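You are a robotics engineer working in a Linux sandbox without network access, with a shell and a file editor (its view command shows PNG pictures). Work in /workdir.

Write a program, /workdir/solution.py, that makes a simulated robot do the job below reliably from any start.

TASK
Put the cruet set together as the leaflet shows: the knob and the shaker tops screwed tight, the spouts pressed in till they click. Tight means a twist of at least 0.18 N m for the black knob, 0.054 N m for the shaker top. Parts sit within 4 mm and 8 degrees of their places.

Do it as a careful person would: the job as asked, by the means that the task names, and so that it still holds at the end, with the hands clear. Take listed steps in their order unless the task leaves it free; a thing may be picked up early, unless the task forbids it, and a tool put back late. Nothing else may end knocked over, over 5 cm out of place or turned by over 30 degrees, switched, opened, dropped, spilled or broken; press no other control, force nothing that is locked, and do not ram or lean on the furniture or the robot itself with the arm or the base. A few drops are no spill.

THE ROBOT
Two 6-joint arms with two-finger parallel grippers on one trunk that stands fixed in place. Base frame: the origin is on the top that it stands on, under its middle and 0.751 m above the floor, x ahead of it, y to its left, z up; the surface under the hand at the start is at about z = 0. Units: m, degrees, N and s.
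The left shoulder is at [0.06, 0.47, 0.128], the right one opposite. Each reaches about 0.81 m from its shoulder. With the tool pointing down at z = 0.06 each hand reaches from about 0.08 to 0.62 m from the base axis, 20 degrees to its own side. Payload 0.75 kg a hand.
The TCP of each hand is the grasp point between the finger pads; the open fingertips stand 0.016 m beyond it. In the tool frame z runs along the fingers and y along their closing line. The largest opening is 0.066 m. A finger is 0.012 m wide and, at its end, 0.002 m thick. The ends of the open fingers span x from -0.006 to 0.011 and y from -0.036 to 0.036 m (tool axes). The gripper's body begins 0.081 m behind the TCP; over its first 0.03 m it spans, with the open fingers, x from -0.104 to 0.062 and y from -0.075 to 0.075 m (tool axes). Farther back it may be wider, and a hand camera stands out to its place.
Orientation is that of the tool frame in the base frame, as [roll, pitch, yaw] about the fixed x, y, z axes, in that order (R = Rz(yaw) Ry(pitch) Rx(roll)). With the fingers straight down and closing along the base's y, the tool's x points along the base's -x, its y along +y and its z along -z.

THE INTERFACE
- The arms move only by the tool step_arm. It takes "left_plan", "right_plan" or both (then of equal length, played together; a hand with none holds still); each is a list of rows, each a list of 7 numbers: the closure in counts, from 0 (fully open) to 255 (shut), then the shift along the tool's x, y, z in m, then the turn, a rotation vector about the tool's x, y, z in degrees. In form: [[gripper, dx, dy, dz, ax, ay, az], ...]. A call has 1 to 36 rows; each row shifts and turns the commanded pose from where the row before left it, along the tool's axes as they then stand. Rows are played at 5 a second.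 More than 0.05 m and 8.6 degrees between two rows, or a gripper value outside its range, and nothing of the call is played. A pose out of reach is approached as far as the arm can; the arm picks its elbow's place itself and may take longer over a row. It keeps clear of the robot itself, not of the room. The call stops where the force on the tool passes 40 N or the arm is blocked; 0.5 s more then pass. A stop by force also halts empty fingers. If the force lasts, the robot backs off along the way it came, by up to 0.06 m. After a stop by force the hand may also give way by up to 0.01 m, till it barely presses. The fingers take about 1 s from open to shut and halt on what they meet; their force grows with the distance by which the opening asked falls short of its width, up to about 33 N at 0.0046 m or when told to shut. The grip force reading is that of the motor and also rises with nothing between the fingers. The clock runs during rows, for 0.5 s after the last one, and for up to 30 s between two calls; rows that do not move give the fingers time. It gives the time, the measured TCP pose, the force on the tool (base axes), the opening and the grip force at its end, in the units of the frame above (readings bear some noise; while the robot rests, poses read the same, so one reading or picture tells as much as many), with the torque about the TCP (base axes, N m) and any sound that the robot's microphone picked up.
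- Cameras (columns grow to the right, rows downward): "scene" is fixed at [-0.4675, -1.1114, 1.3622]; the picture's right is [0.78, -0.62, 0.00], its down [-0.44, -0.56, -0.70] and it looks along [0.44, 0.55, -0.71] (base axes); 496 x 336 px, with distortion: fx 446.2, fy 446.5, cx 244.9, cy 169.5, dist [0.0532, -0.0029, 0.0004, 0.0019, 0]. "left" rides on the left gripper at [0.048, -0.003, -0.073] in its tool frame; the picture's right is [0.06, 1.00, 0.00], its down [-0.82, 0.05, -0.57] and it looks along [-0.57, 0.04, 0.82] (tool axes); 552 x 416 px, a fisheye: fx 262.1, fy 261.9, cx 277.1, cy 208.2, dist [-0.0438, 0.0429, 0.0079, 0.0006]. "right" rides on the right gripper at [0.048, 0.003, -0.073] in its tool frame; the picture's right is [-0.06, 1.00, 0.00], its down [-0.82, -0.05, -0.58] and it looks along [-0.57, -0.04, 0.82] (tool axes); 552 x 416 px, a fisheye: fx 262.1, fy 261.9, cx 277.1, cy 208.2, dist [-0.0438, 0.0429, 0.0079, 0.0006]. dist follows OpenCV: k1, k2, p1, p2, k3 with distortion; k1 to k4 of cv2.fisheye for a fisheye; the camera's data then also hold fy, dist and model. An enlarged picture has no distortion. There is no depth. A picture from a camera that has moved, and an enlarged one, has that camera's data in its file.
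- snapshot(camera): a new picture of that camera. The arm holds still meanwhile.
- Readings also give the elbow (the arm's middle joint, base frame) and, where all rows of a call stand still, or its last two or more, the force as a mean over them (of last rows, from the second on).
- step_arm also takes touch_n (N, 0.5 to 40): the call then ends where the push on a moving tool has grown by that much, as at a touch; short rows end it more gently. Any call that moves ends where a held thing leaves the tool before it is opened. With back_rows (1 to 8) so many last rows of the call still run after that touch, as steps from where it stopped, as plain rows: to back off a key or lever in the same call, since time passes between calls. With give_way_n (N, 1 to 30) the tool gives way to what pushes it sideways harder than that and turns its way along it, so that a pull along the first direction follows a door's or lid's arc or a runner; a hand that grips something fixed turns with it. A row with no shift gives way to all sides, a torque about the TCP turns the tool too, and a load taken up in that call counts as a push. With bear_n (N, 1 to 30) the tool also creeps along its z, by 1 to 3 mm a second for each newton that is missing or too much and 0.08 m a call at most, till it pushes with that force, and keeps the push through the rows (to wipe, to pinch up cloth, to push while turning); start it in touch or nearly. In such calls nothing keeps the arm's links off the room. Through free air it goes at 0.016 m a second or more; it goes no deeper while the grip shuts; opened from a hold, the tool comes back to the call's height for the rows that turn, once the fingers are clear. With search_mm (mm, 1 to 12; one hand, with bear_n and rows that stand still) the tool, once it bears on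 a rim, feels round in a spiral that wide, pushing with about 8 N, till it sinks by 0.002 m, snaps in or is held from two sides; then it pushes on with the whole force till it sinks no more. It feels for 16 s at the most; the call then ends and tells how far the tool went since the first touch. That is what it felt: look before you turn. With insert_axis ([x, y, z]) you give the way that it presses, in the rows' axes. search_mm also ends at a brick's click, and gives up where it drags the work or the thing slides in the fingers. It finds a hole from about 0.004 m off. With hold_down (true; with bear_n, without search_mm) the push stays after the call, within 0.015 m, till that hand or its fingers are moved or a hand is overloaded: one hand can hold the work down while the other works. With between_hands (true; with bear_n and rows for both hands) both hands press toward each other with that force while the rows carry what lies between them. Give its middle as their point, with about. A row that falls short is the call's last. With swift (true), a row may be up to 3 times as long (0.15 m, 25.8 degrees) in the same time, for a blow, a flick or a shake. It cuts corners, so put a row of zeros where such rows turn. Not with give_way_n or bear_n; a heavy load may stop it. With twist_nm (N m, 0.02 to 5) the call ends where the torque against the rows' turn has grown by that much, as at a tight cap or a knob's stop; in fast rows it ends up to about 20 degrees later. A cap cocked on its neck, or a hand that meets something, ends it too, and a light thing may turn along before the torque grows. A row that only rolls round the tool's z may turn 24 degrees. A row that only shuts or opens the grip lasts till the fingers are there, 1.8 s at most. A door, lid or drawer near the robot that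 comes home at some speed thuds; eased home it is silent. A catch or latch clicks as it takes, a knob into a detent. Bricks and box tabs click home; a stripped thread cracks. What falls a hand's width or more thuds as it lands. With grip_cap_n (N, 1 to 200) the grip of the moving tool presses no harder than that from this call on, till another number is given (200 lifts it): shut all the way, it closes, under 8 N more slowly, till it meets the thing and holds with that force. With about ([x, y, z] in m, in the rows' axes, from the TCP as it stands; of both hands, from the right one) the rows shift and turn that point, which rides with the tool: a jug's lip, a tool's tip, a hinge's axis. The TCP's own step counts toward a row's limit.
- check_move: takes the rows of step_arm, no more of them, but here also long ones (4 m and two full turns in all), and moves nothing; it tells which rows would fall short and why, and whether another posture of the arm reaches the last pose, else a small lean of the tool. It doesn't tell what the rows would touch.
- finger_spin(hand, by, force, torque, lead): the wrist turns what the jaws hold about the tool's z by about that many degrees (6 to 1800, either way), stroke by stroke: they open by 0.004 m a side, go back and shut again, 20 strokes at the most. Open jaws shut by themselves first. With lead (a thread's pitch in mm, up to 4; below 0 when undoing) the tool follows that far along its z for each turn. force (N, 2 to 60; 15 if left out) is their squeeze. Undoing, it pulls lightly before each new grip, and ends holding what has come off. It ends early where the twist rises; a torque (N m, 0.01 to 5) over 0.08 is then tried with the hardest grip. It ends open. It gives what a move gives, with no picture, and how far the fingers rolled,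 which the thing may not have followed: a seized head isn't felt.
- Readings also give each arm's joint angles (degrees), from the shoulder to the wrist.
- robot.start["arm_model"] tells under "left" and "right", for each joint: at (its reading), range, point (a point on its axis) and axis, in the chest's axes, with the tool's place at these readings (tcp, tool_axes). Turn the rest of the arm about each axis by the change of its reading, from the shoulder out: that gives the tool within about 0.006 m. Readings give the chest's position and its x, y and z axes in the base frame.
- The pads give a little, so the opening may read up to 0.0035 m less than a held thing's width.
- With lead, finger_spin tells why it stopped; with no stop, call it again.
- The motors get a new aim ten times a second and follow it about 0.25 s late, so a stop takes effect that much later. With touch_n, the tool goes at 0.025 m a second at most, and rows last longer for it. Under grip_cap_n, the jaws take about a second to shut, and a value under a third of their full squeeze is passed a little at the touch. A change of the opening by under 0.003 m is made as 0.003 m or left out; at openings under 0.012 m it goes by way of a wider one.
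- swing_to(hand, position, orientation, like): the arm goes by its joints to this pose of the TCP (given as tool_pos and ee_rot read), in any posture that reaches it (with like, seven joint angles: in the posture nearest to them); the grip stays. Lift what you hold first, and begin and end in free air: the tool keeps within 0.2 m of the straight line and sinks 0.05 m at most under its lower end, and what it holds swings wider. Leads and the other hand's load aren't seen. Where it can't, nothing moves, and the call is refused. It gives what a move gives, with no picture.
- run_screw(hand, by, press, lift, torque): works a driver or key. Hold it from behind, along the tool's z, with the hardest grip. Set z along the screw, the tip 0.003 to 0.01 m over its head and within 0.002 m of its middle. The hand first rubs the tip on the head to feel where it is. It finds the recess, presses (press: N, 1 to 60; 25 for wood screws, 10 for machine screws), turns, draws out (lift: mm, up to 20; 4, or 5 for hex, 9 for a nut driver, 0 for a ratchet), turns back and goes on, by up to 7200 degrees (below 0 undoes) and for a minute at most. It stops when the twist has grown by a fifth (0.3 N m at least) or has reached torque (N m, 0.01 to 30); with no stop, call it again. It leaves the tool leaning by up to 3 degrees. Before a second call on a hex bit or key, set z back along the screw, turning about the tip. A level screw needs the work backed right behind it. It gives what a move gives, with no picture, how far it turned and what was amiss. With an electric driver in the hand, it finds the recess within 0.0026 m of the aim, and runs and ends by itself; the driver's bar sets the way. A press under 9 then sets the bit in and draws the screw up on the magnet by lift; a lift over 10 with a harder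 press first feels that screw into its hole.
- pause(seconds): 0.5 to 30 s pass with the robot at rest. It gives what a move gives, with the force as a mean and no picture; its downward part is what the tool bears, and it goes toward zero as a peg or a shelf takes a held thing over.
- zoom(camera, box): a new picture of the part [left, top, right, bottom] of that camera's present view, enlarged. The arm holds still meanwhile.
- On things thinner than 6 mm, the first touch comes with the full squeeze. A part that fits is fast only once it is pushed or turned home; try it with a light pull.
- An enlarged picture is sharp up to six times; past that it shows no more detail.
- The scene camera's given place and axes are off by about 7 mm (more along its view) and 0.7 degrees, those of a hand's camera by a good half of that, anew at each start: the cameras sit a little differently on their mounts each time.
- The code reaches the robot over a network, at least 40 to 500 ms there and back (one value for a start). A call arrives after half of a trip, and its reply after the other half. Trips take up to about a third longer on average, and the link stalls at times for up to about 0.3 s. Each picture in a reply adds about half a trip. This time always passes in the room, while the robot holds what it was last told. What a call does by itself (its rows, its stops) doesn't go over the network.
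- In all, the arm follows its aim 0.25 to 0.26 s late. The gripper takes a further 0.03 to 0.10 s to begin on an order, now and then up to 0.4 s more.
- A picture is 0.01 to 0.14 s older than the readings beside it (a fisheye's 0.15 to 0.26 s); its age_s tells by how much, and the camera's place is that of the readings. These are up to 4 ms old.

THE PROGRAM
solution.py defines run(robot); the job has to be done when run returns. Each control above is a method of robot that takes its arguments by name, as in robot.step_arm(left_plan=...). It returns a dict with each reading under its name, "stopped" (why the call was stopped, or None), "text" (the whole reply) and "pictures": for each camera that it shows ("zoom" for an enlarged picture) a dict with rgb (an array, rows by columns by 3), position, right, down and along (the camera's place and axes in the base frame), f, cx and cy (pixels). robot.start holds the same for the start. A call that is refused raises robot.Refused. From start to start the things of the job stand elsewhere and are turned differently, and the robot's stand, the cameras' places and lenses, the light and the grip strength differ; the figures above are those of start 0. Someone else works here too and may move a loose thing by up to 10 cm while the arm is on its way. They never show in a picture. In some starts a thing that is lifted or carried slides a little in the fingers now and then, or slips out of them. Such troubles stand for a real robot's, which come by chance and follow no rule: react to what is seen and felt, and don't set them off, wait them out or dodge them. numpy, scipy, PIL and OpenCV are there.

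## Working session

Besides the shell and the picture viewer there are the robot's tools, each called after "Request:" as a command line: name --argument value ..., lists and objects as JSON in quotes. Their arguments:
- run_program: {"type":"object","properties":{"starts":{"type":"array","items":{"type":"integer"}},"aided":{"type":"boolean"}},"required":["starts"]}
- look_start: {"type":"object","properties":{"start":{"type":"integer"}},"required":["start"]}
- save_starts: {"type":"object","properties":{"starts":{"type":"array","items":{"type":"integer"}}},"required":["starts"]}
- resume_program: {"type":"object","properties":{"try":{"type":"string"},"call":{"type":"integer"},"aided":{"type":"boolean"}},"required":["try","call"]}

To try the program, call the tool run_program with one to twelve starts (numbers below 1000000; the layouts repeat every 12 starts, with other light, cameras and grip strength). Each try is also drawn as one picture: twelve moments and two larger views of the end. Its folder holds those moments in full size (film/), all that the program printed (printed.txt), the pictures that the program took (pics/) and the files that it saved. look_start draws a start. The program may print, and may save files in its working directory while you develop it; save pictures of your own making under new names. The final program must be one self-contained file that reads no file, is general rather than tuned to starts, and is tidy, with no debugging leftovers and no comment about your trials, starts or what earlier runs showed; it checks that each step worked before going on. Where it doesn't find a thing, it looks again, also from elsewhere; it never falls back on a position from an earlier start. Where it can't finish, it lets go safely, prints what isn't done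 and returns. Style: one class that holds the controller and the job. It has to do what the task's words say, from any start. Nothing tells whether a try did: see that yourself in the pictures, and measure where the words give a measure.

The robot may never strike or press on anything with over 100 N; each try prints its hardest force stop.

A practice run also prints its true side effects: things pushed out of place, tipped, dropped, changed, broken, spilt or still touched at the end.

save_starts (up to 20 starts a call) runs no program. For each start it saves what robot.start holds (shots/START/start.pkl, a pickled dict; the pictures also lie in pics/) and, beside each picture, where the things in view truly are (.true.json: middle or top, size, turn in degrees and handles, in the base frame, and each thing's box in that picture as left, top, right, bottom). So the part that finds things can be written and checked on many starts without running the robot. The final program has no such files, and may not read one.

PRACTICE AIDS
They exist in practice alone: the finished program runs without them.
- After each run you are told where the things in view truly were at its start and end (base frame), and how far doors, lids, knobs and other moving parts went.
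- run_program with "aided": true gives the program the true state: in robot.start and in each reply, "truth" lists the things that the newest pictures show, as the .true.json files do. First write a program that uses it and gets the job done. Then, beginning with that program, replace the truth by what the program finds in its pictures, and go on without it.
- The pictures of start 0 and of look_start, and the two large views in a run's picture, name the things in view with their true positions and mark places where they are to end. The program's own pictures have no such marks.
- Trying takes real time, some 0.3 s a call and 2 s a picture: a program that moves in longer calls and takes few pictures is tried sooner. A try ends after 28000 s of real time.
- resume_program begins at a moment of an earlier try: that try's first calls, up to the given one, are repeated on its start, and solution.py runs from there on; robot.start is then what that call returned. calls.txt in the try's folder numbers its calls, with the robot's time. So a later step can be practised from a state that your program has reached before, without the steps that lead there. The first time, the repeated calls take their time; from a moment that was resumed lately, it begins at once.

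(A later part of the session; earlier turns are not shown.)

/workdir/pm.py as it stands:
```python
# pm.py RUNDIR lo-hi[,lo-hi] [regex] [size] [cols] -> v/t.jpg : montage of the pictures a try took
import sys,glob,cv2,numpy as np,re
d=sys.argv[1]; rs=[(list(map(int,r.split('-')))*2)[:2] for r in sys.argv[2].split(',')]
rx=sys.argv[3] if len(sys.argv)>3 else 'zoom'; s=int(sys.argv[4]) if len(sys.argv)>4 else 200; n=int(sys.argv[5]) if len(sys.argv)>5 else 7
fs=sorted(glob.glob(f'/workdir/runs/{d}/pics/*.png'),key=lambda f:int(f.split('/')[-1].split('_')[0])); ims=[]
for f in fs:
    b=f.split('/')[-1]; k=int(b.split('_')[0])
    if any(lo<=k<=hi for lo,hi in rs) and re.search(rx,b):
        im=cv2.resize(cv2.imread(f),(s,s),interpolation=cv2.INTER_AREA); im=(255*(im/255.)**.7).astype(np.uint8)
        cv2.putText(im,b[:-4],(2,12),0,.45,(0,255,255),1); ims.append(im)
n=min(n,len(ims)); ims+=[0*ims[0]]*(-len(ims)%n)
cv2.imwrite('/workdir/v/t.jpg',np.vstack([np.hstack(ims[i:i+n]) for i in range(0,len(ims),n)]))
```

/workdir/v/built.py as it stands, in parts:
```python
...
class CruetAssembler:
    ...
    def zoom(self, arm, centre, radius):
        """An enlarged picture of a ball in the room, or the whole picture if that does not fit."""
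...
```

View /workdir/v/t.jpg

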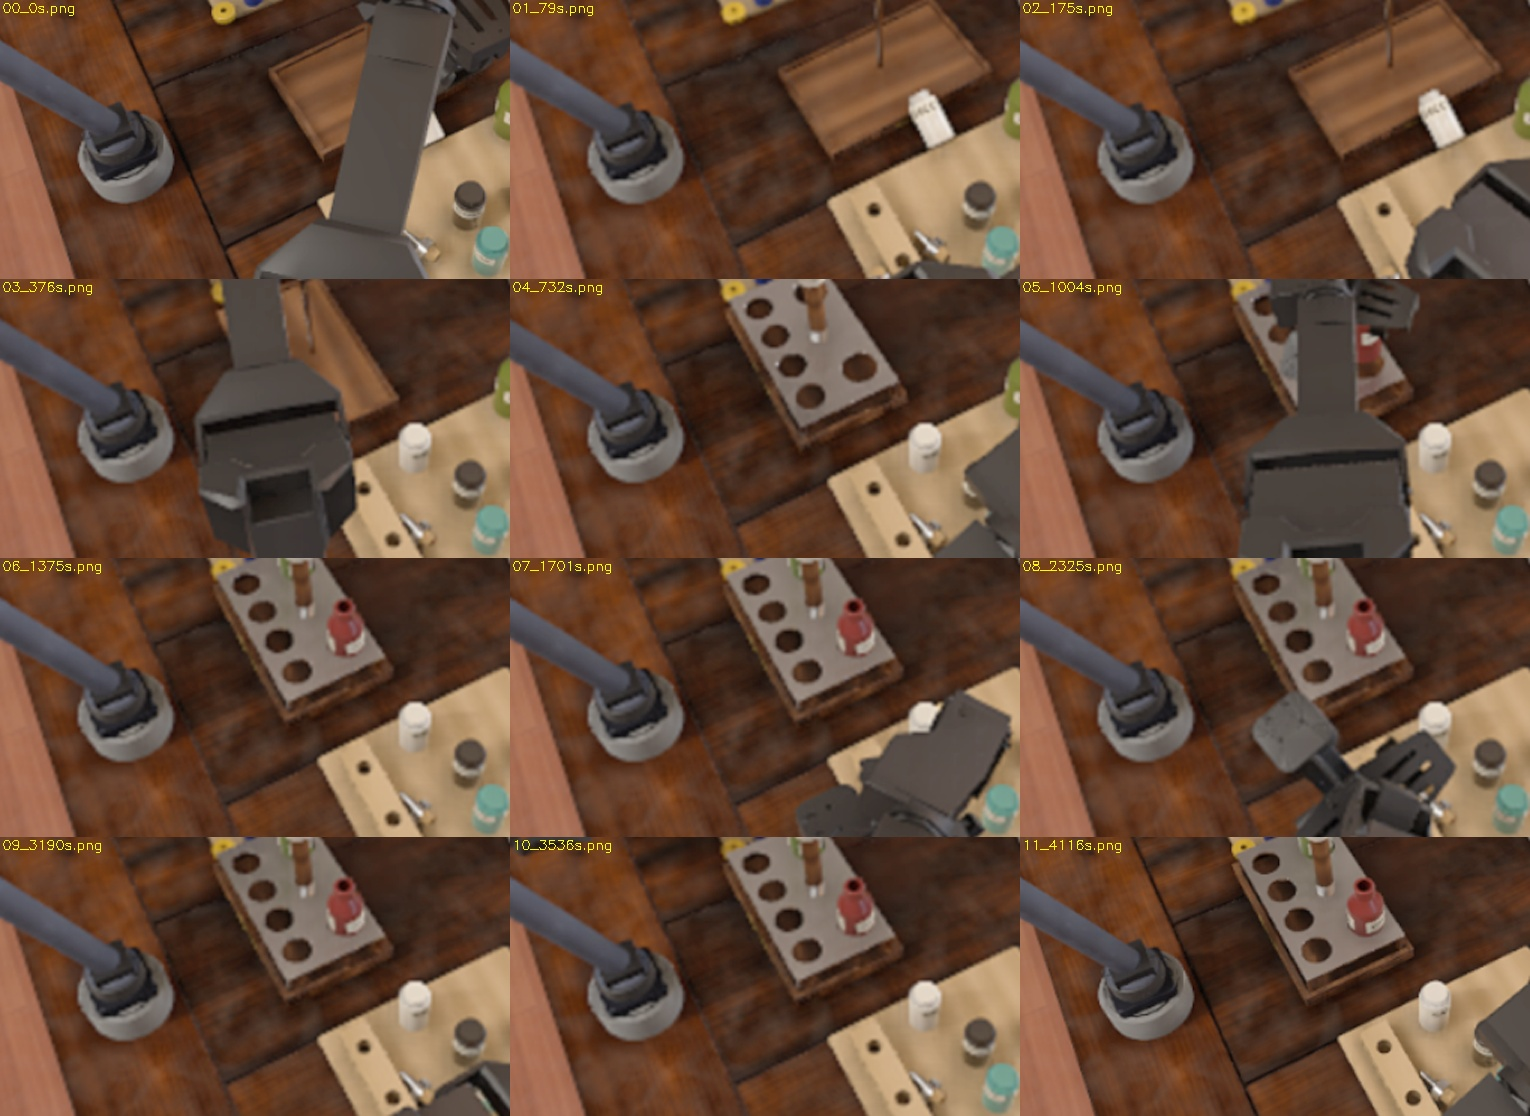

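```bash
cd /workdir && python3 pm.py 061_start116 32-54,101-197 right 300 5; awk 'NR>=94 && NR<=135' runs/061_start116/calls.txt | tr '\n' ';'
```

```text
94 244.8 s step_arm;95 254.1 s step_arm;96 254.2 s zoom;97 261.0 s step_arm;98 261.1 s zoom;99 264.5 s step_arm;100 264.6 s zoom;101 270.0 s step_arm;102 270.1 s zoom;103 276.0 s step_arm;104 276.1 s zoom;105 284.4 s step_arm;106 284.5 s zoom;107 291.5 s step_arm;108 299.8 s step_arm;109 303.8 s step_arm;110 305.0 s step_arm;111 305.1 s zoom;112 306.6 s step_arm;113 308.4 s step_arm;114 309.7 s step_arm;115 311.3 s step_arm;116 311.4 s snapshot;117 319.6 s step_arm;118 322.6 s step_arm;119 322.7 s snapshot;120 324.2 s step_arm;121 326.0 s step_arm;122 327.2 s step_arm;123 329.4 s step_arm;124 334.4 s step_arm;125 335.8 s step_arm;126 335.9 s snapshot;127 337.1 s step_arm;128 338.1 s step_arm;129 340.0 s step_arm;130 341.0 s step_arm;131 342.2 s step_arm;132 343.8 s step_arm;133 343.9 s snapshot;134 351.2 s step_arm;135 351.3 s snapshot;
```

View /workdir/v/t.jpg

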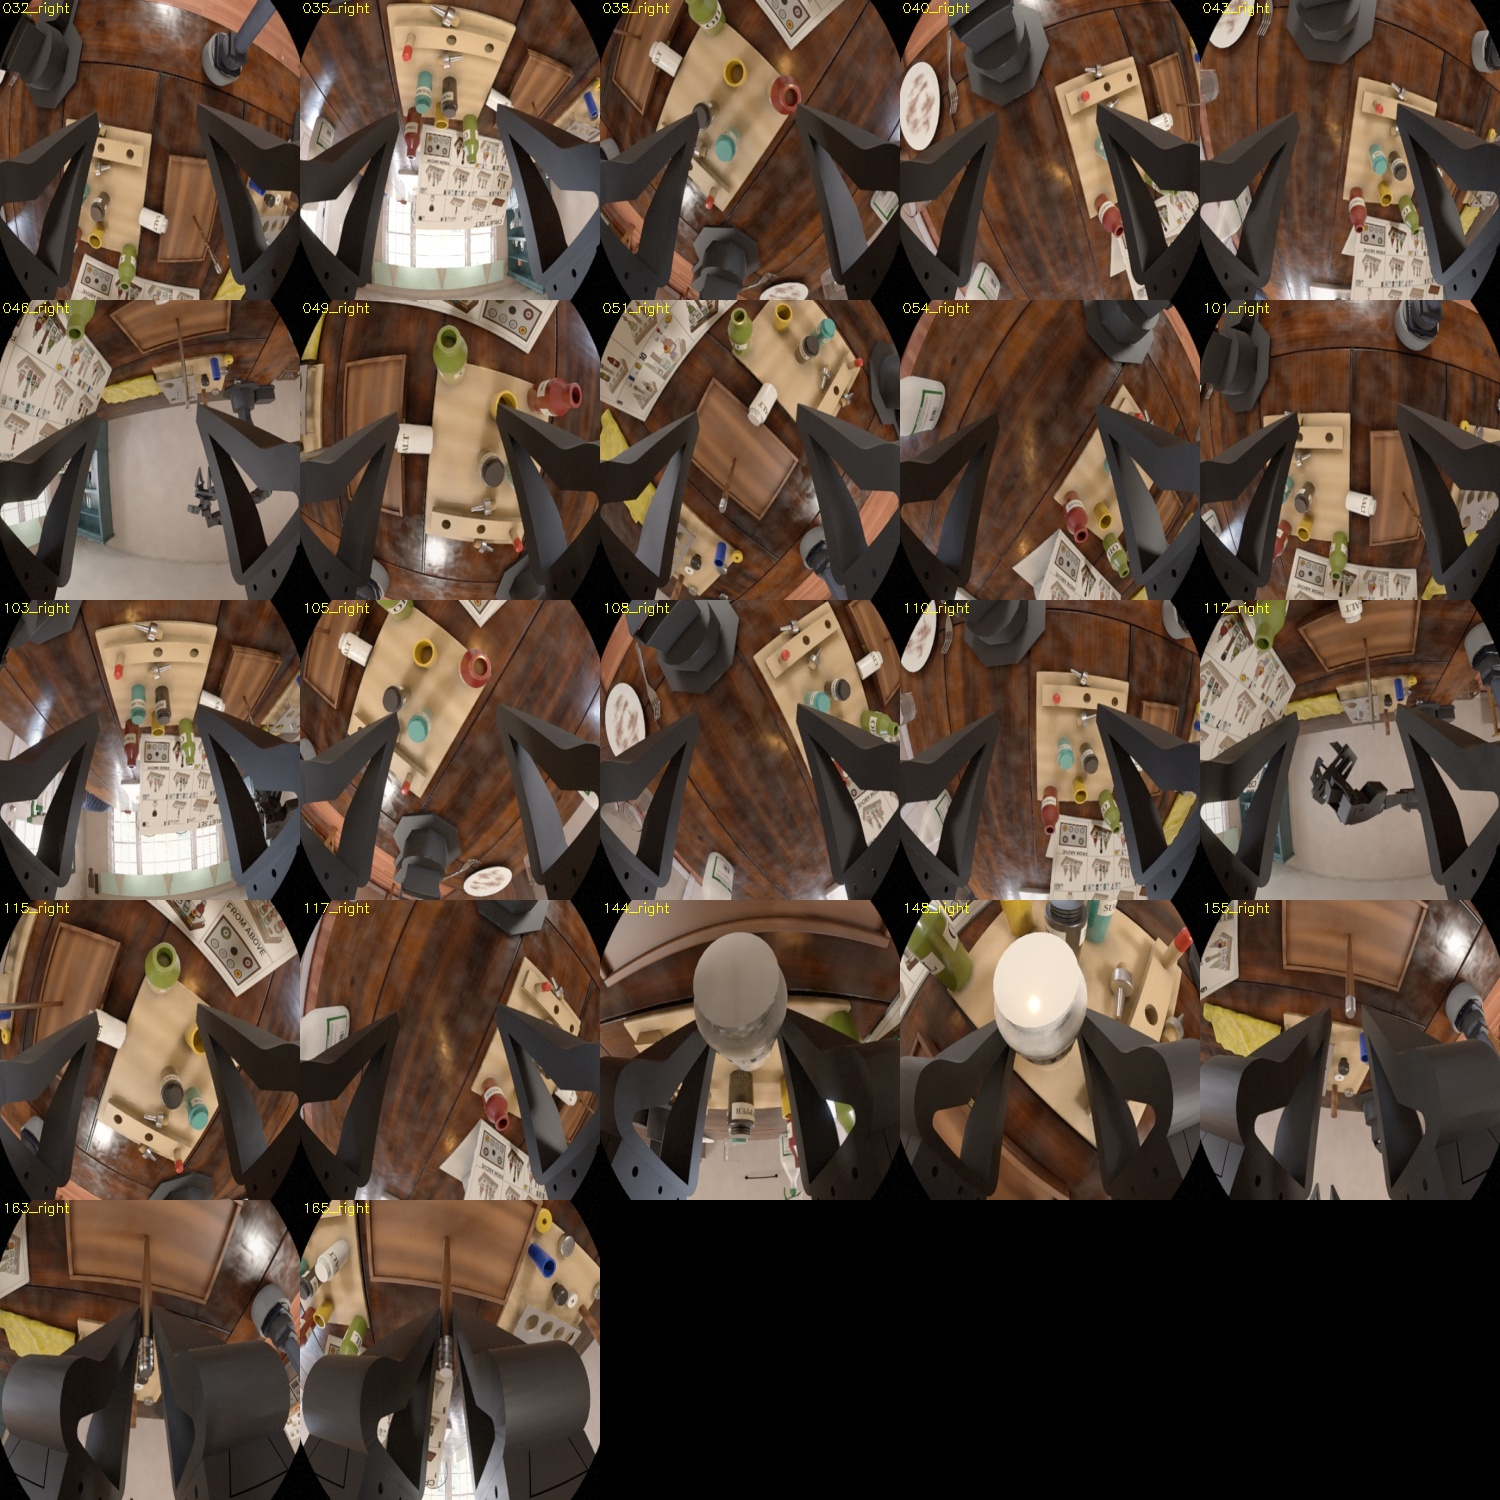

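```bash
cd /workdir && ls runs/061_start122/pics | grep png | sort -n | sed 's/.png//;s/_zoom/z/;s/_left/L/;s/_right/R/' | awk '$1+0>850' | tr '\n' ' '
```

```text
854z 863z 871z 879z 890z 903z 918z 920z 922z 924z 926z 929z 934z 938z 940z 942z 954z 960z 962z 963z 965z 967z 969z 971z 974z 978L 980L 982L 984L 986L 988L 990L 992L 994L 997z 999z 1002z 1004z 1006z 1008z 1010z 1012R 1014R 1016R 1018R 1020R 1022R 1024R 1026R 1029z 1031z 1033z 1035z 1037z 1039z 1041z 1044z 1046L 1048L 1050L 1052L 1054L 1056L 1058L 1060L 1062L 1065z 1067z 1069z 1071z 1073z 1075z 1077z 1079z 1081z 1083z 1088R 1090R 1092R 1094R 1096R 1098R 1100R 1102R 1104R 1106R 1109z 1112z 1114z 1116z 1119z 1121z 1123z 1125z 1131z 1133z 1136z 1138z 1141L 1143L 1145L 1147L 1149L 1151L 1153L 1155L 1157L 1160z 1162z 1164z 1166z 1168z 1170z 1172R 1174R 1176R 1178R 1180R 1182R 1185R 1187R 1190z 1192z 1194z 1196z 1198z 1200z 1202z 1204z 1207L 1209L 1211L 1213L 1215L 1217L 1219L 1221L 1223L 1225L 1228z 1230z 1232z 1235z 1237z 1239z 1241z 1243z 1245z 1249z 1251z 1254R 1256R 1258R 1260R 1262R 1264R 1266R 1268R 1270R 1273z 1275z 1277z 1279z 1281z 1285z 1287z 1289z 1293z 1295z 1299z 1301z 1303z 1306z 1309L 1311L 1313L 1315L 1317L 1319L 1321L 1323L 1326z 1328z 1330z 1332z 1334z 1337z 1340z 1344R 1346R 1348R 1350R 1352R 1354R 1356R 1359z 1361z 1363z 1366z 1371z 1373z 1375z 1377z 1380R 1382R 1384R 1386R 1388R 1390R 1392R 1394R 1396R 1399z 1401z 1404z 1406z 1408z 1410z 1412z 1414z 1416z 1418L 1420L 1422L 1424L 1426L 1428L 1430L 1432L 1435z 1437z 1439z 1441z 1443z 1445z 1447z 1449z 1451z 1453z 1455z 1457z 1459R 1461R 1463R 1465R 1467R 1469R 1471R 1474R 1476R 1478R 1481z 1484z 1486z 1488z 1490z 1492z 1494z 1497z 1499z 1502z 1505L 1507L 1509L 1511L 1513L 1515L 1517L 1519L 1522z 1524z 1526z 1528z 1530z 1533z 1535z 1538z 1540z 1542z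 1548z 1550z 1552z 1554z 1558z 1571z 1583z 1595z 1607z 1618z 1623z 1628z 1630z 1631z 1634z 1636z 1639L 1641L 1643L 1645L 1647L 1649L 1651L 1653L 1655L 1658z 1660z 1662z 1664z 1666z 1668z 1670z 1672z 1675R 1677R 1679R 1681R 1683R 1685R 1687R 1689R 1692z 1694z 1697z 1699z 1701z 1703z 1705z 1707z 1709z 1711z 1714L 1716L 1718L 1720L 1722L 1724L 1726L 1729z 1731z 1733z 1735z 1737z 1742z 1744z 1746z 1748z 1751R 1753R 1755R 1757R 1759R 1761R 1763R 1765R 1768z 1770z 1772z 1774z 1776z 1778z 1781z 1784z 1786z 1788z 1791L 1793L 1795L 1797L 1799L 1801L 1803L 1805L 1807L 1810z 1812z 1814z 1816z 1818z 1820z 1822z 1824z 1826z 1828R 1830R 1832R 1834R 1836R 1838R 1840R 1842R 1844R 1847z 1849z 1851z 1853z 1855z 1857z 1859z 1861z 1863z 1866L 1868L 1870L 1872L 1874L 1876L 1878L 1880L 1883z 1885z 1887z 1889z 1891z 1893z 1895z 1898z 1900z 1902z 
```

```bash
cd /workdir && python3 pm.py 061_start122 918-1138 zoom 160 9
```

```text
(no output)
```

View /workdir/v/t.jpg

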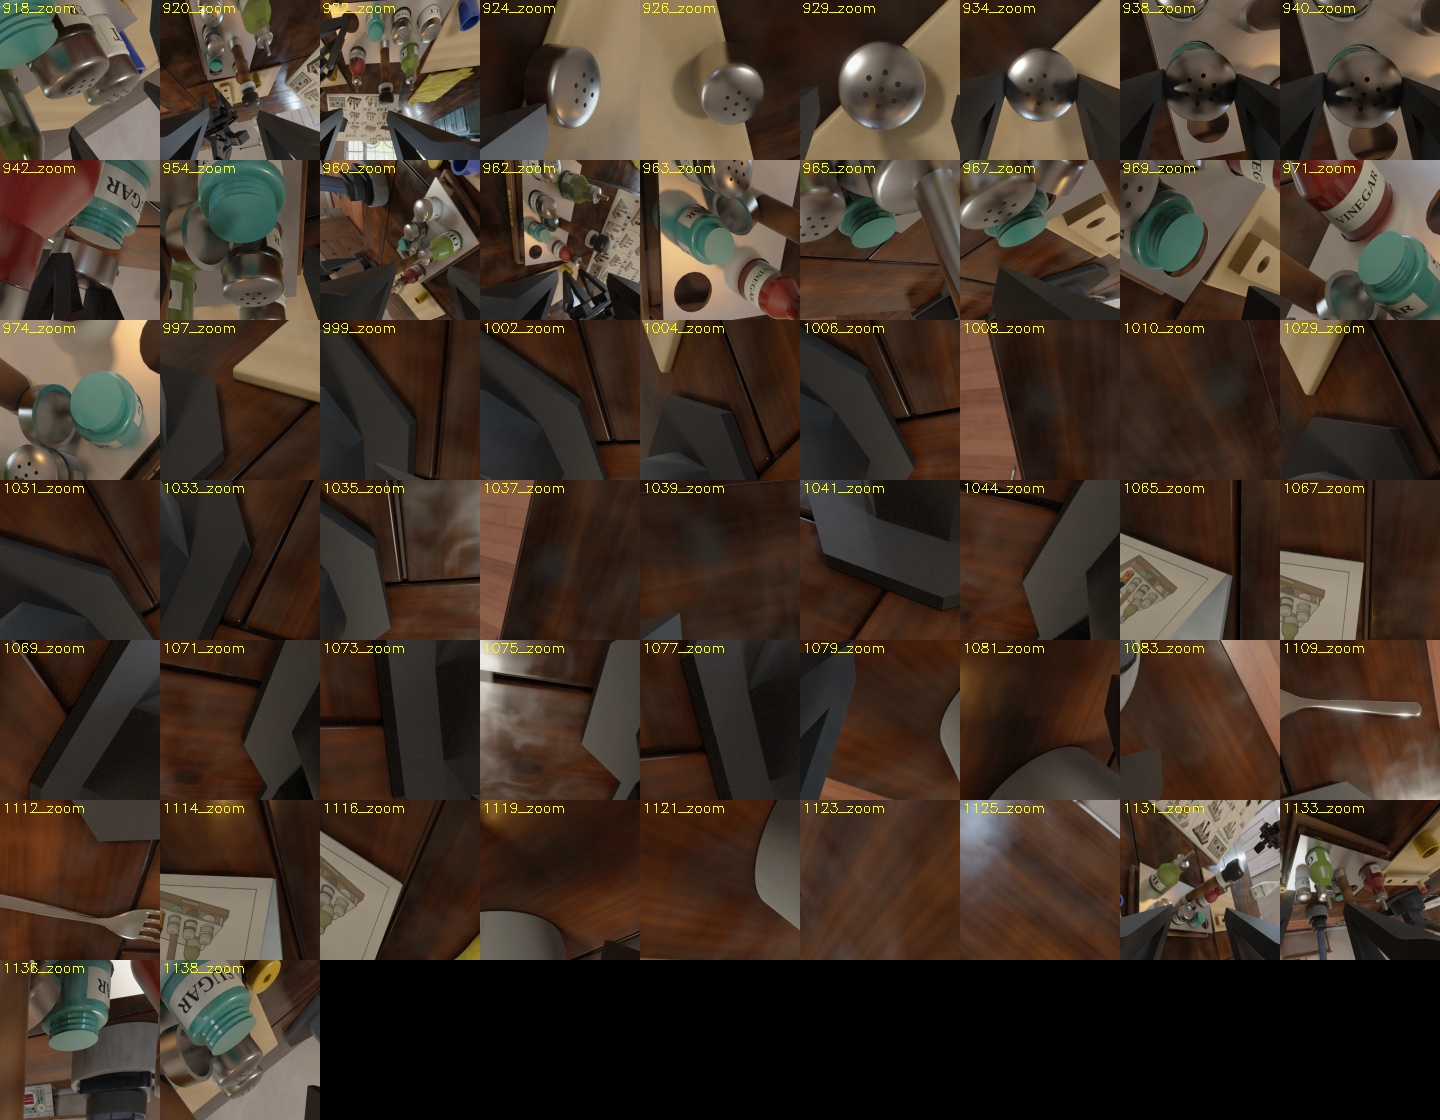

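```bash
cd /workdir && python3 pm.py 061_start122 934-954,974 zoom 500 3; grep -n zoom runs/061_start122/calls.txt | wc -l; python3 - <<'E'
import glob
d='/workdir/runs/061_start122'
fs=sorted(glob.glob(d+'/pics/*zoom.png'),key=lambda f:int(f.split('/')[-1].split('_')[0]))
L=open(d+'/calls.txt').read().split('\n'); z=[i for i,l in enumerate(L) if l.endswith('zoom')]
print(len(fs),len(z))
m={int(f.split('/')[-1].split('_')[0]):i for f,i in zip(fs,z)}
print('\n'.join(L[m[929]:m[960]+1]))
E
```

```text
420
420 420
869 1919.9 s zoom
870 1921.1 s step_arm
871 1922.5 s step_arm
872 1924.1 s step_arm
873 1925.8 s step_arm
874 1926.0 s zoom
875 1930.7 s step_arm
876 1939.1 s step_arm
877 1942.0 s step_arm
878 1942.2 s zoom
879 1943.8 s step_arm
880 1943.9 s zoom
881 1949.5 s step_arm
882 1949.7 s zoom
883 1950.9 s step_arm
884 1955.9 s step_arm
885 1957.4 s step_arm
886 1960.5 s step_arm
887 1962.4 s step_arm
888 1963.5 s step_arm
889 1964.8 s step_arm
890 1966.3 s step_arm
891 1972.4 s step_arm
892 1978.6 s step_arm
893 1979.7 s step_arm
894 1979.9 s zoom
895 1981.7 s pause
896 1984.0 s step_arm
897 1985.9 s step_arm
898 1989.4 s step_arm
899 1989.6 s zoom
```

View /workdir/v/t.jpg

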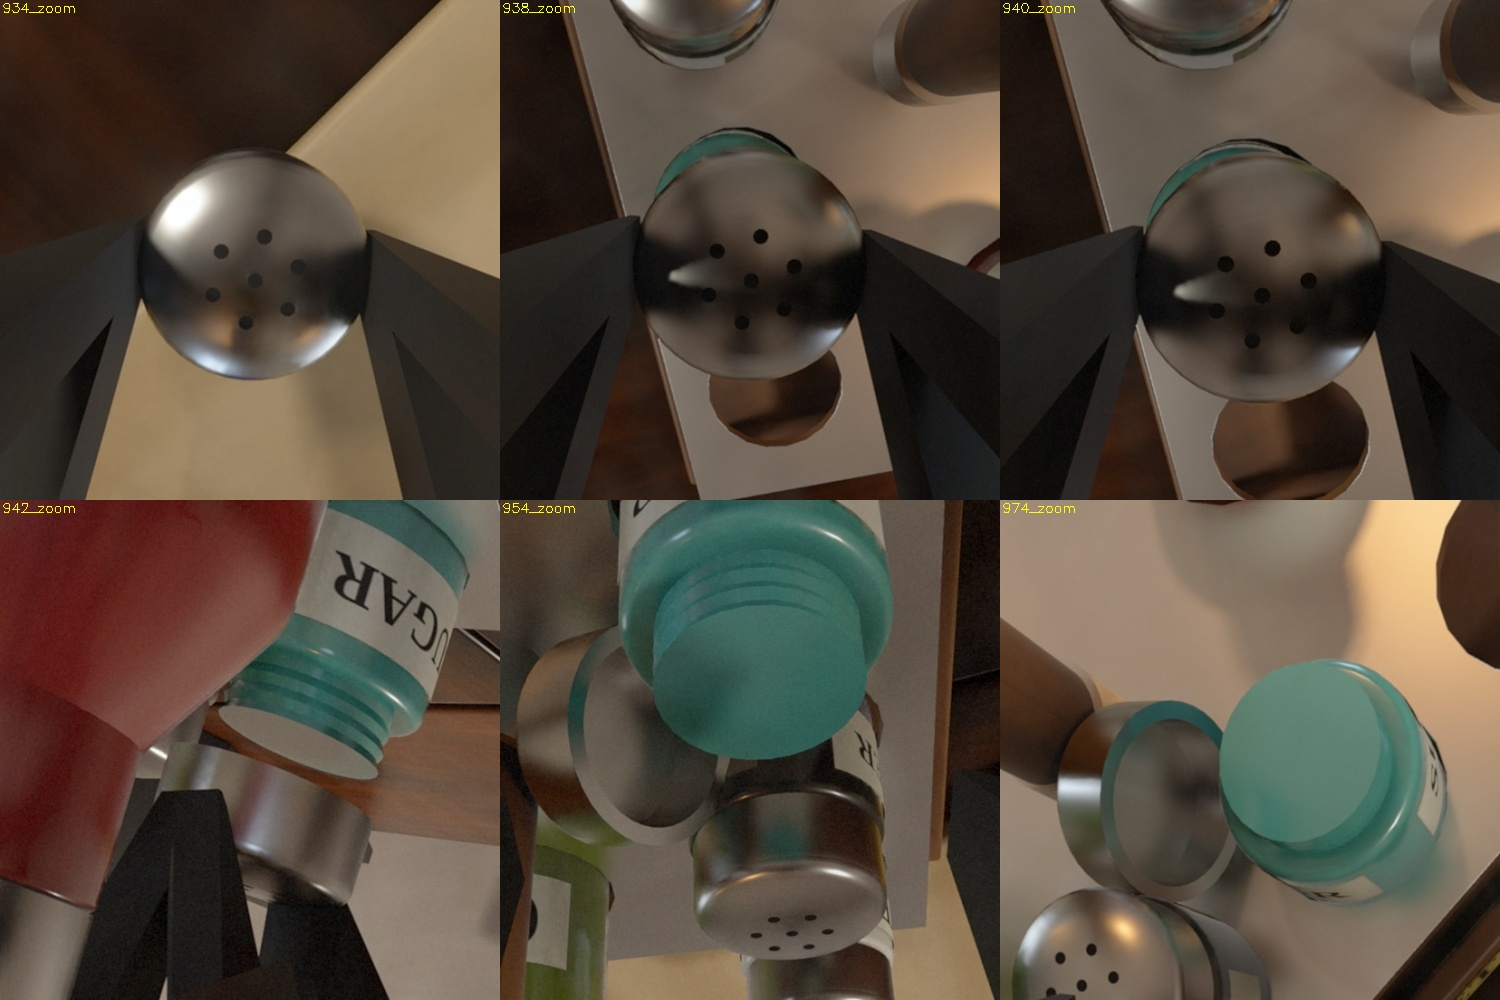

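```bash
cd /workdir && cat t_top.py; grep -n -A12 '^THREADS' src/a_x_shapes.py; grep -nE '^(SETTLING|RUBS|HOVER|SEATED|STARTED|SNAPPED|LIGHT_PUSH|AMPLE|NARROW|TIGHT|PICK_PLAY|RELEASE_PLAY|TOLD|SURE|DOUBT)' src/*.py; grep -nE '"top|caster|"sugar' src/a_x_shapes.py; grep -n -A32 '===== top 3' runs/060_start90/out.txt | cut -c1-190
```

```text
import re,glob,sys
for d in sorted(glob.glob('runs/05[0-9]_start*')+glob.glob('runs/06[0-9]_start*')):
    try: L=open(d+'/out.txt').read().split('\n')
    except: continue
    cur=None; out=[]
    for i,l in enumerate(L):
        if '=====' in l: cur=l.split('===== ')[1]
        if cur and cur.startswith("top") and 'circle 1.0 at 4.0' in l:
            m=re.search(r'short (\S+) off \[(.*?)\]',l); lo=re.search(r'lower to (\S+) short (\S+) off \[(.*?)\]',L[i-1])
            nxt=' '.join(L[i+1:i+6]); bad='SETBACK' in nxt
            off=[float(x) for x in m.group(2).split()]
            out.append('%.1f/%.1f%s'%(4+float(m.group(1)),(off[0]**2+off[1]**2)**.5,'*BAD' if bad else ''))
    if out: print(d[5:],*out)
328:THREADS = {"knob": Record(start=0.007, full_turn=2160 * DEG, extra_turn=-np.inf, push=12, twist=0.32, step=16 * DEG, readings=1,
329-                          leans=(-30, -15, 0, 15, 30), touch=(8.5 * MM, 16 * MM)),
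330-           "top": Record(start=0.0065, full_turn=720 * DEG, extra_turn=290 * DEG, push=19, twist=0.08, step=30 * DEG, readings=3,
331-                         leans=(-30, -15, 15, 30), touch=(7.5 * MM, 9.5 * MM))}
332-CLOCKWISE = -np.arange(72) * 5 * DEG
333-# Radius of each circle with which a caught part is rubbed in, and how much deeper the hand aims meanwhile.
334-RUBS = np.array([(1.0, 4.5), (1.6, 4.5), (2.2, 4.5), (2.8, 4.5), (3.4, 5.5), (1.8, 8), (4.0, 5.5), (2.6, 8)]) * MM
335-# Radii of the circles with which a part is settled on its thread.
336-SETTLING = np.array([1.0, 1.8, 2.6, 3.4, 1.0]) * MM
337-LIGHT_PUSH = 3
338-STANDOFF = 0.03
339-GRIP_FORCE, HARD_GRIP = 22, 200
340-# Where the stand is put for the work: both hands reach all of it there.
src/a_x_shapes.py:240:SURE, DOUBTFUL = 0.45, 0.12
src/a_x_shapes.py:241:TOLD_BY_OUTLINE = {"stand": 0.58, "rack": 0.62, "set": 0.58, "stem": 0.72}
src/a_x_shapes.py:286:HOVER = 0.007
src/a_x_shapes.py:287:PICK_PLAY, RELEASE_PLAY = 0.006, 0.004
src/a_x_shapes.py:289:AMPLE, NARROW, TIGHT = (PICK_PLAY, 1.5 * MM), (0.004, 0.3 * MM), (0.0025, -MM)
src/a_x_shapes.py:334:RUBS = np.array([(1.0, 4.5), (1.6, 4.5), (2.2, 4.5), (2.8, 4.5), (3.4, 5.5), (1.8, 8), (4.0, 5.5), (2.6, 8)]) * MM
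src/a_x_shapes.py:336:SETTLING = np.array([1.0, 1.8, 2.6, 3.4, 1.0]) * MM
src/a_x_shapes.py:337:LIGHT_PUSH = 3
src/a_x_shapes.py:345:SEATED, SNAPPED = 0.003, 0.0013
src/a_x_shapes.py:346:STARTED = {"knob": 0.0095, "top": 0.0095, "spout": 0.0095, "liner": 0.039, "lid": 0.0045, "dipper": 0.02}
114:def caster_shape(name, tint):
127:              "sugar": (-50, -26, 18.8), "pot": (-50, -78, 18.8)}
160:    caster_shape("salt", "white"),
161:    caster_shape("pepper", "black"),
162:    caster_shape("sugar", "teal"),
163:    turned_shape("top", [("metal", 12, 19)],
227:SMALL_THINGS = ("stem", "collar", "knob", "oil", "vinegar", "spout 1", "spout 2", "salt", "pepper", "sugar",
228:                "top 1", "top 2", "top 3", "pot", "liner", "lid", "dipper")
274:              "salt": CASTER_BANDS, "pepper": CASTER_BANDS, "sugar": CASTER_BANDS, "top": [(0, 13, 17)],
283:    ("pepper", "rack", (-50, 26, 0), 32), ("sugar", "rack", (-50, -26, 0), 32), ("top 1", "salt", (0, 0, 58), 10),
284:    ("top 2", "pepper", (0, 0, 58), 10), ("top 3", "sugar", (0, 0, 58), 10), ("pot", "rack", (-50, -78, 0), 32),
330:           "top": Record(start=0.0065, full_turn=720 * DEG, extra_turn=290 * DEG, push=19, twist=0.08, step=30 * DEG, readings=3,
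346:STARTED = {"knob": 0.0095, "top": 0.0095, "spout": 0.0095, "liner": 0.039, "lid": 0.0045, "dipper": 0.02}
464:[981 2404s c234] ===== top 3 0
465-[985 2413s c235]    inspect set merit 0.31 lead 0.00 sup 0.72 d [ 0.8  0.8 -1.5] tilt 0 
466-[989 2424s c236]    inspect top merit 0.67 lead 50.38 sup 0.86 d [-0.2  0.6  0.1] tilt 1 
467-[989 2424s c236] pick top 3 left lean -15 h 10 touch 8 merit 2.21 at [194.3 380.6  10.2] z [-2.2  1.3 -9.7]
468-[992 2432s c237]    reach_for top sup 0.80 n 48 d [ 1.  -0.  -1.5] rot [ 0.1  0.1 -0. ] sh [0.2] sd [0.4 0.4 0.7]
469-[993 2433s c237]   steer 1 [-1.   0.2  0. ]
470-[994 2435s c237]   steer 1 [ 0.1 -0.1  1.1]
471-[997 2438s c237]    check_grip top sup 0.83 n 41 d [ 0.5  0.6 -0.5] rot [ 0.1  0.2 -0. ] sh [0.3] sd [0.4 0.4 0.8]
472-[997 2438s c237]   width 33.0 force 19.4
473-[1000 2450s c237]    check_grip top sup 0.78 n 40 d [-0.   0.2  0. ] rot [0. 0. 0.] sh [0.] sd [0.4 0.4 0.8]
474-[1002 2452s c237]    register sugar sup 0.53 n 10 d [-0.  0.  0.] rot [-0. -0.  0.] sh [0.7] sd [0. 0. 0.]
475-[1002 2452s c237]    sight_in top sup 0.77 n 40 d [ 0.1 -0.2 -0.4] rot [ 0.2  0.3 -0. ] sh [0.2] sd [0.5 0.6 1.8]
476-[1004 2458s c238]    register sugar sup 0.75 n 54 d [ 0. -0. -0.] rot [ 0. -0. -0.] sh [1.5] sd [0. 0. 0.]
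477-[1004 2458s c238]    sight_in top sup 0.76 n 82 d [ 1.2 -0.4  3.7] rot [-0.4 -0.  -0. ] sh [2.4 0.5] sd [0.3 0.6 0.4]
478-[1007 2471s c239]    register sugar sup 0.73 n 46 d [-0.  0. -0.] rot [ 0. -0. -0.] sh [1.9] sd [0. 0. 0.]
479-[1007 2471s c239]    sight_in top sup 0.76 n 117 d [ 1.3 -0.8  4.3] rot [-0.3  0.6 -0. ] sh [2.5 0.2 0.2] sd [0.3 0.3 0.3]
480-[1012 2486s c239]   steer 5 [ 0.2  0.8 -0.5]
481-[1013 2488s c239]   lower to 4.4 short 2.2 off [-1.1  0.1] F [-0.1, 1.3, 2.6]
482-[1014 2491s c239]   circle 1.0 at 4.0 short 2.5 off [-0.3 -0. ] F [-0.1, -4.4, 1.7]
483-[1016 2494s c240]   strokes right lean 30 h 10 touch 9 stroke 150
484-[1021 2512s c241]    reach_for top sup 0.86 n 58 d [3.1 0.8 1.9] rot [-0.  0.  0.] sh [0.1] sd [0.4 0.7 0.6]
485-[1022 2514s c241]   steer 1 [0.6 1.  0.3]
486-[1023 2516s c241]   steer 1 [ 0.7 -0.3  0.1]
487-[1027 2525s c241]   stroke 150 [-2, -7] off [-1.6 -0.   0.2] Fz 3.9
488-[1030 2532s c241]    screw_tight top sup 0.89 n 58 d [-2.4  0.5 -1. ] rot [-0.  0. -0.] sh [0.1] sd [0.4 0.6 0.5]
489-[1032 2535s c241]   steer 2 [-0.5  0.9  0.3]
490-[1036 2544s c241]   stroke 150 [-10, -7] off [ 0.  -1.5 -0.8] Fz 2.3
491-[1039 2551s c241]    screw_tight top sup 0.90 n 59 d [-0.3 -0.8 -0.7] rot [ 0.  0. -0.] sh [0.1] sd [0.4 0.6 0.5]
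492-[1040 2552s c241]   steer 1 [-0.1  0.3 -0.1]
493-[1044 2562s c241]   stroke 150 [-4, -3] off [ 0.3 -0.9 -0.9] Fz 6.0
494-[1047 2568s c241]    screw_tight top sup 0.90 n 60 d [-0.4  0.  -0.1] rot [ 0.  0. -0.] sh [0.] sd [0.4 0.6 0.5]
495-[1048 2570s c241]   steer 1 [-0.8 -0.2  0.5]
496-[1052 2580s c241]   stroke 150 [-3, -5] off [0.3 0.4 0.5] Fz 6.0
```

```bash
cd /workdir && ls runs/061_start123/pics | grep png | sort -n | sed 's/.png//;s/_zoom/z/;s/_left/L/;s/_right/R/' | awk '$1+0>480 && $1+0<1150' | tr '\n' ' '
```

```text
483z 496z 509z 521z 534z 545z 562z 564z 566z 568z 570z 572z 574z 576z 578z 580z 583z 588R 593R 595z 597z 598z 613z 615z 617z 621z 623z 627z 633R 635R 637z 639z 640z 642z 643z 651z 653z 656z 658z 660z 662z 664z 668L 670L 672L 674L 676L 678L 680L 682L 685z 687z 690z 692z 694z 696z 698z 700z 702z 704z 706z 708z 711z 717z 719z 721z 724z 739z 741z 743z 745z 747z 749z 752z 757z 760z 762z 764z 769z 773z 789z 791z 793z 795z 797z 800z 805z 808z 810z 812z 813z 817z 818z 829z 831z 833z 837L 839L 841L 843L 845L 848z 850z 853z 855z 858z 860z 862z 864z 867z 869R 871R 873R 875R 877R 879R 881R 884z 886z 888z 890z 892z 894z 897z 899z 902L 904L 906L 908L 910L 912L 914L 916L 918L 921z 923z 925z 927z 929z 931z 934z 936z 938R 940R 942R 944R 946R 948R 950R 952R 954R 956R 959z 961z 963z 965z 968z 971z 974z 976z 978z 981z 984L 986L 988L 990L 992L 994L 996L 998L 1000L 1003z 1005z 1007z 1009z 1012z 1014z 1016z 1019z 1021z 1024R 1026R 1028R 1030R 1032R 1034R 1036R 1038R 1040R 1043z 1045z 1047z 1049z 1051z 1053z 1055z 1057z 1060L 1062L 1065L 1067L 1069L 1071L 1073L 1075L 1077L 1080z 1082z 1084z 1086z 1089R 1091R 1093R 1095R 1097R 1099R 1101R 1103R 1105R 1109z 1111z 1113z 1115z 1117z 1119z 1122z 1124z 1126z 1128z 1130z 1134L 1136L 1138L 1140L 1142L 1144L 1146L 1148L 
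```

```bash
cd /workdir && python3 t_top.py | tail -50; sed -n 114,122p src/a_x_shapes.py; sed -n 163,168p src/a_x_shapes.py; python3 pm.py 061_start123 817-899,1109-1130 zoom 160 9
```

```text
052_start40 6.8/0.2 7.1/1.1 7.0/0.5
052_start42 6.5/1.4 6.6/0.1 6.5/1.0
052_start43 6.7/1.7 6.9/0.4 6.9/0.3
052_start44 5.8/0.4 6.6/0.1 6.6/1.3
052_start45 6.5/0.9 7.1/2.3 7.0/0.3
053_start46 6.0/0.1 6.7/0.8 6.5/0.2
053_start47 6.6/0.7 7.3/1.9 6.7/0.3
053_start48 6.3/0.7 6.7/1.1 6.2/0.5
053_start49 6.0/0.5 6.5/0.9 7.4/0.9
053_start50 6.3/0.4 6.9/0.5 6.5/0.9
053_start51 6.6/1.2 7.0/0.7 6.7/0.3
055_start52 6.7/0.4 6.5/0.7 6.9/0.3
055_start53 6.7/0.8 6.6/1.3 6.6/0.4
055_start54 6.4/1.1 6.9/1.1 6.7/0.5
055_start55 6.5/0.5 6.9/1.1 6.8/0.6
055_start57 6.4/0.7 7.1/1.2 6.9/0.2
057_start72 6.6/0.1 6.5/0.5 6.7/0.8
057_start73 6.5/1.2 6.2/1.0 6.7/0.6
057_start74 6.6/0.6 6.7/1.9 7.0/0.2
057_start75 6.7/1.4 6.7/0.8 6.8/1.1
057_start76 6.3/0.8 6.7/0.4 6.7/0.7
057_start77 6.6/0.1 6.6/0.3 6.8/0.1
057_start78 7.6/1.4*BAD 6.4/0.6 6.2/0.8 6.7/0.7
057_start79 6.3/0.7 8.3/1.6*BAD 5.2/2.4 6.7/0.8
057_start80 6.5/0.6 6.6/1.3 6.9/0.4
057_start81 6.7/0.4 6.9/0.4 6.5/0.4
057_start82 7.5/1.7 7.1/1.4 6.8/0.8
057_start83 6.2/0.7 6.3/2.3 6.5/0.8
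058_start78 4.7/2.2 7.0/1.3*BAD 8.7/1.3
060_start105 6.7/0.5 7.2/1.0 7.2/1.9
060_start109 6.6/0.4 7.4/2.8 6.7/1.0
060_start84 5.8/0.2 8.0/1.8 7.8/2.2 6.6/0.5
060_start86 6.3/0.9 6.7/2.1 6.6/0.3
060_start87 6.7/0.9 6.9/1.6 6.4/0.5
060_start88 6.6/1.6 7.7/0.9 7.6/0.6 6.5/1.3
060_start89 6.8/1.3 8.7/2.0 7.8/1.0 6.2/1.4
060_start90 6.4/1.5 6.7/0.5 6.5/0.3
060_start91 5.8/0.4 7.0/0.4 7.0/0.5
060_start92 6.4/0.3 7.0/0.7 3.6/0.7
060_start94 6.7/1.1 6.2/1.6 6.5/0.5
060_start95 6.2/0.3 6.3/1.1 6.8/1.7
def caster_shape(name, tint):
    profile = [(0, 0), (16, 0), (18, 2), (18, 56), (17.3, 57.6), (15.5, 58.3), (13.4, 58.3), (13.4, 68), (0, 68)]
    return turned_shape(name, [(tint, 0, 36), (tint, 54, 68)], profile, [(0, 58, 18), (58, 68, 13.4)], 3.0, 0.06)


def tube_shape(name, tint, radius, height, spacing):
    return turned_shape(name, tint, [(4.6, 3), (4.6, 0), (radius, 0), (radius, height), (4.6, height), (4.6, height - 3)],
                        [(0, height, radius)], spacing, 0.02)

    turned_shape("top", [("metal", 12, 19)],
                 [(0, 12), (14, 12), (14, 0), (17, 0), (17, 12.6), (15.9, 14.8), (13.9, 15.7), (8.5, 17.8), (0, 18.4)],
                 [(0, 14, 17), (14, 18, 16, 8)], 2.2, 0.015),
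    turned_shape("pot", "yellow", [(0, 0), (17, 0), (18, 1), (18, 46), (15, 46), (15, 36)], [(0, 46, 18)], 2.8, 0.04),
    turned_shape("liner", "blue", [(0, 0), (13, 0), (14, 1), (14, 54), (11, 54), (11, 44)], [(0, 54, 14)], 2.8, 0.02),
    turned_shape("lid", "yellow",
```

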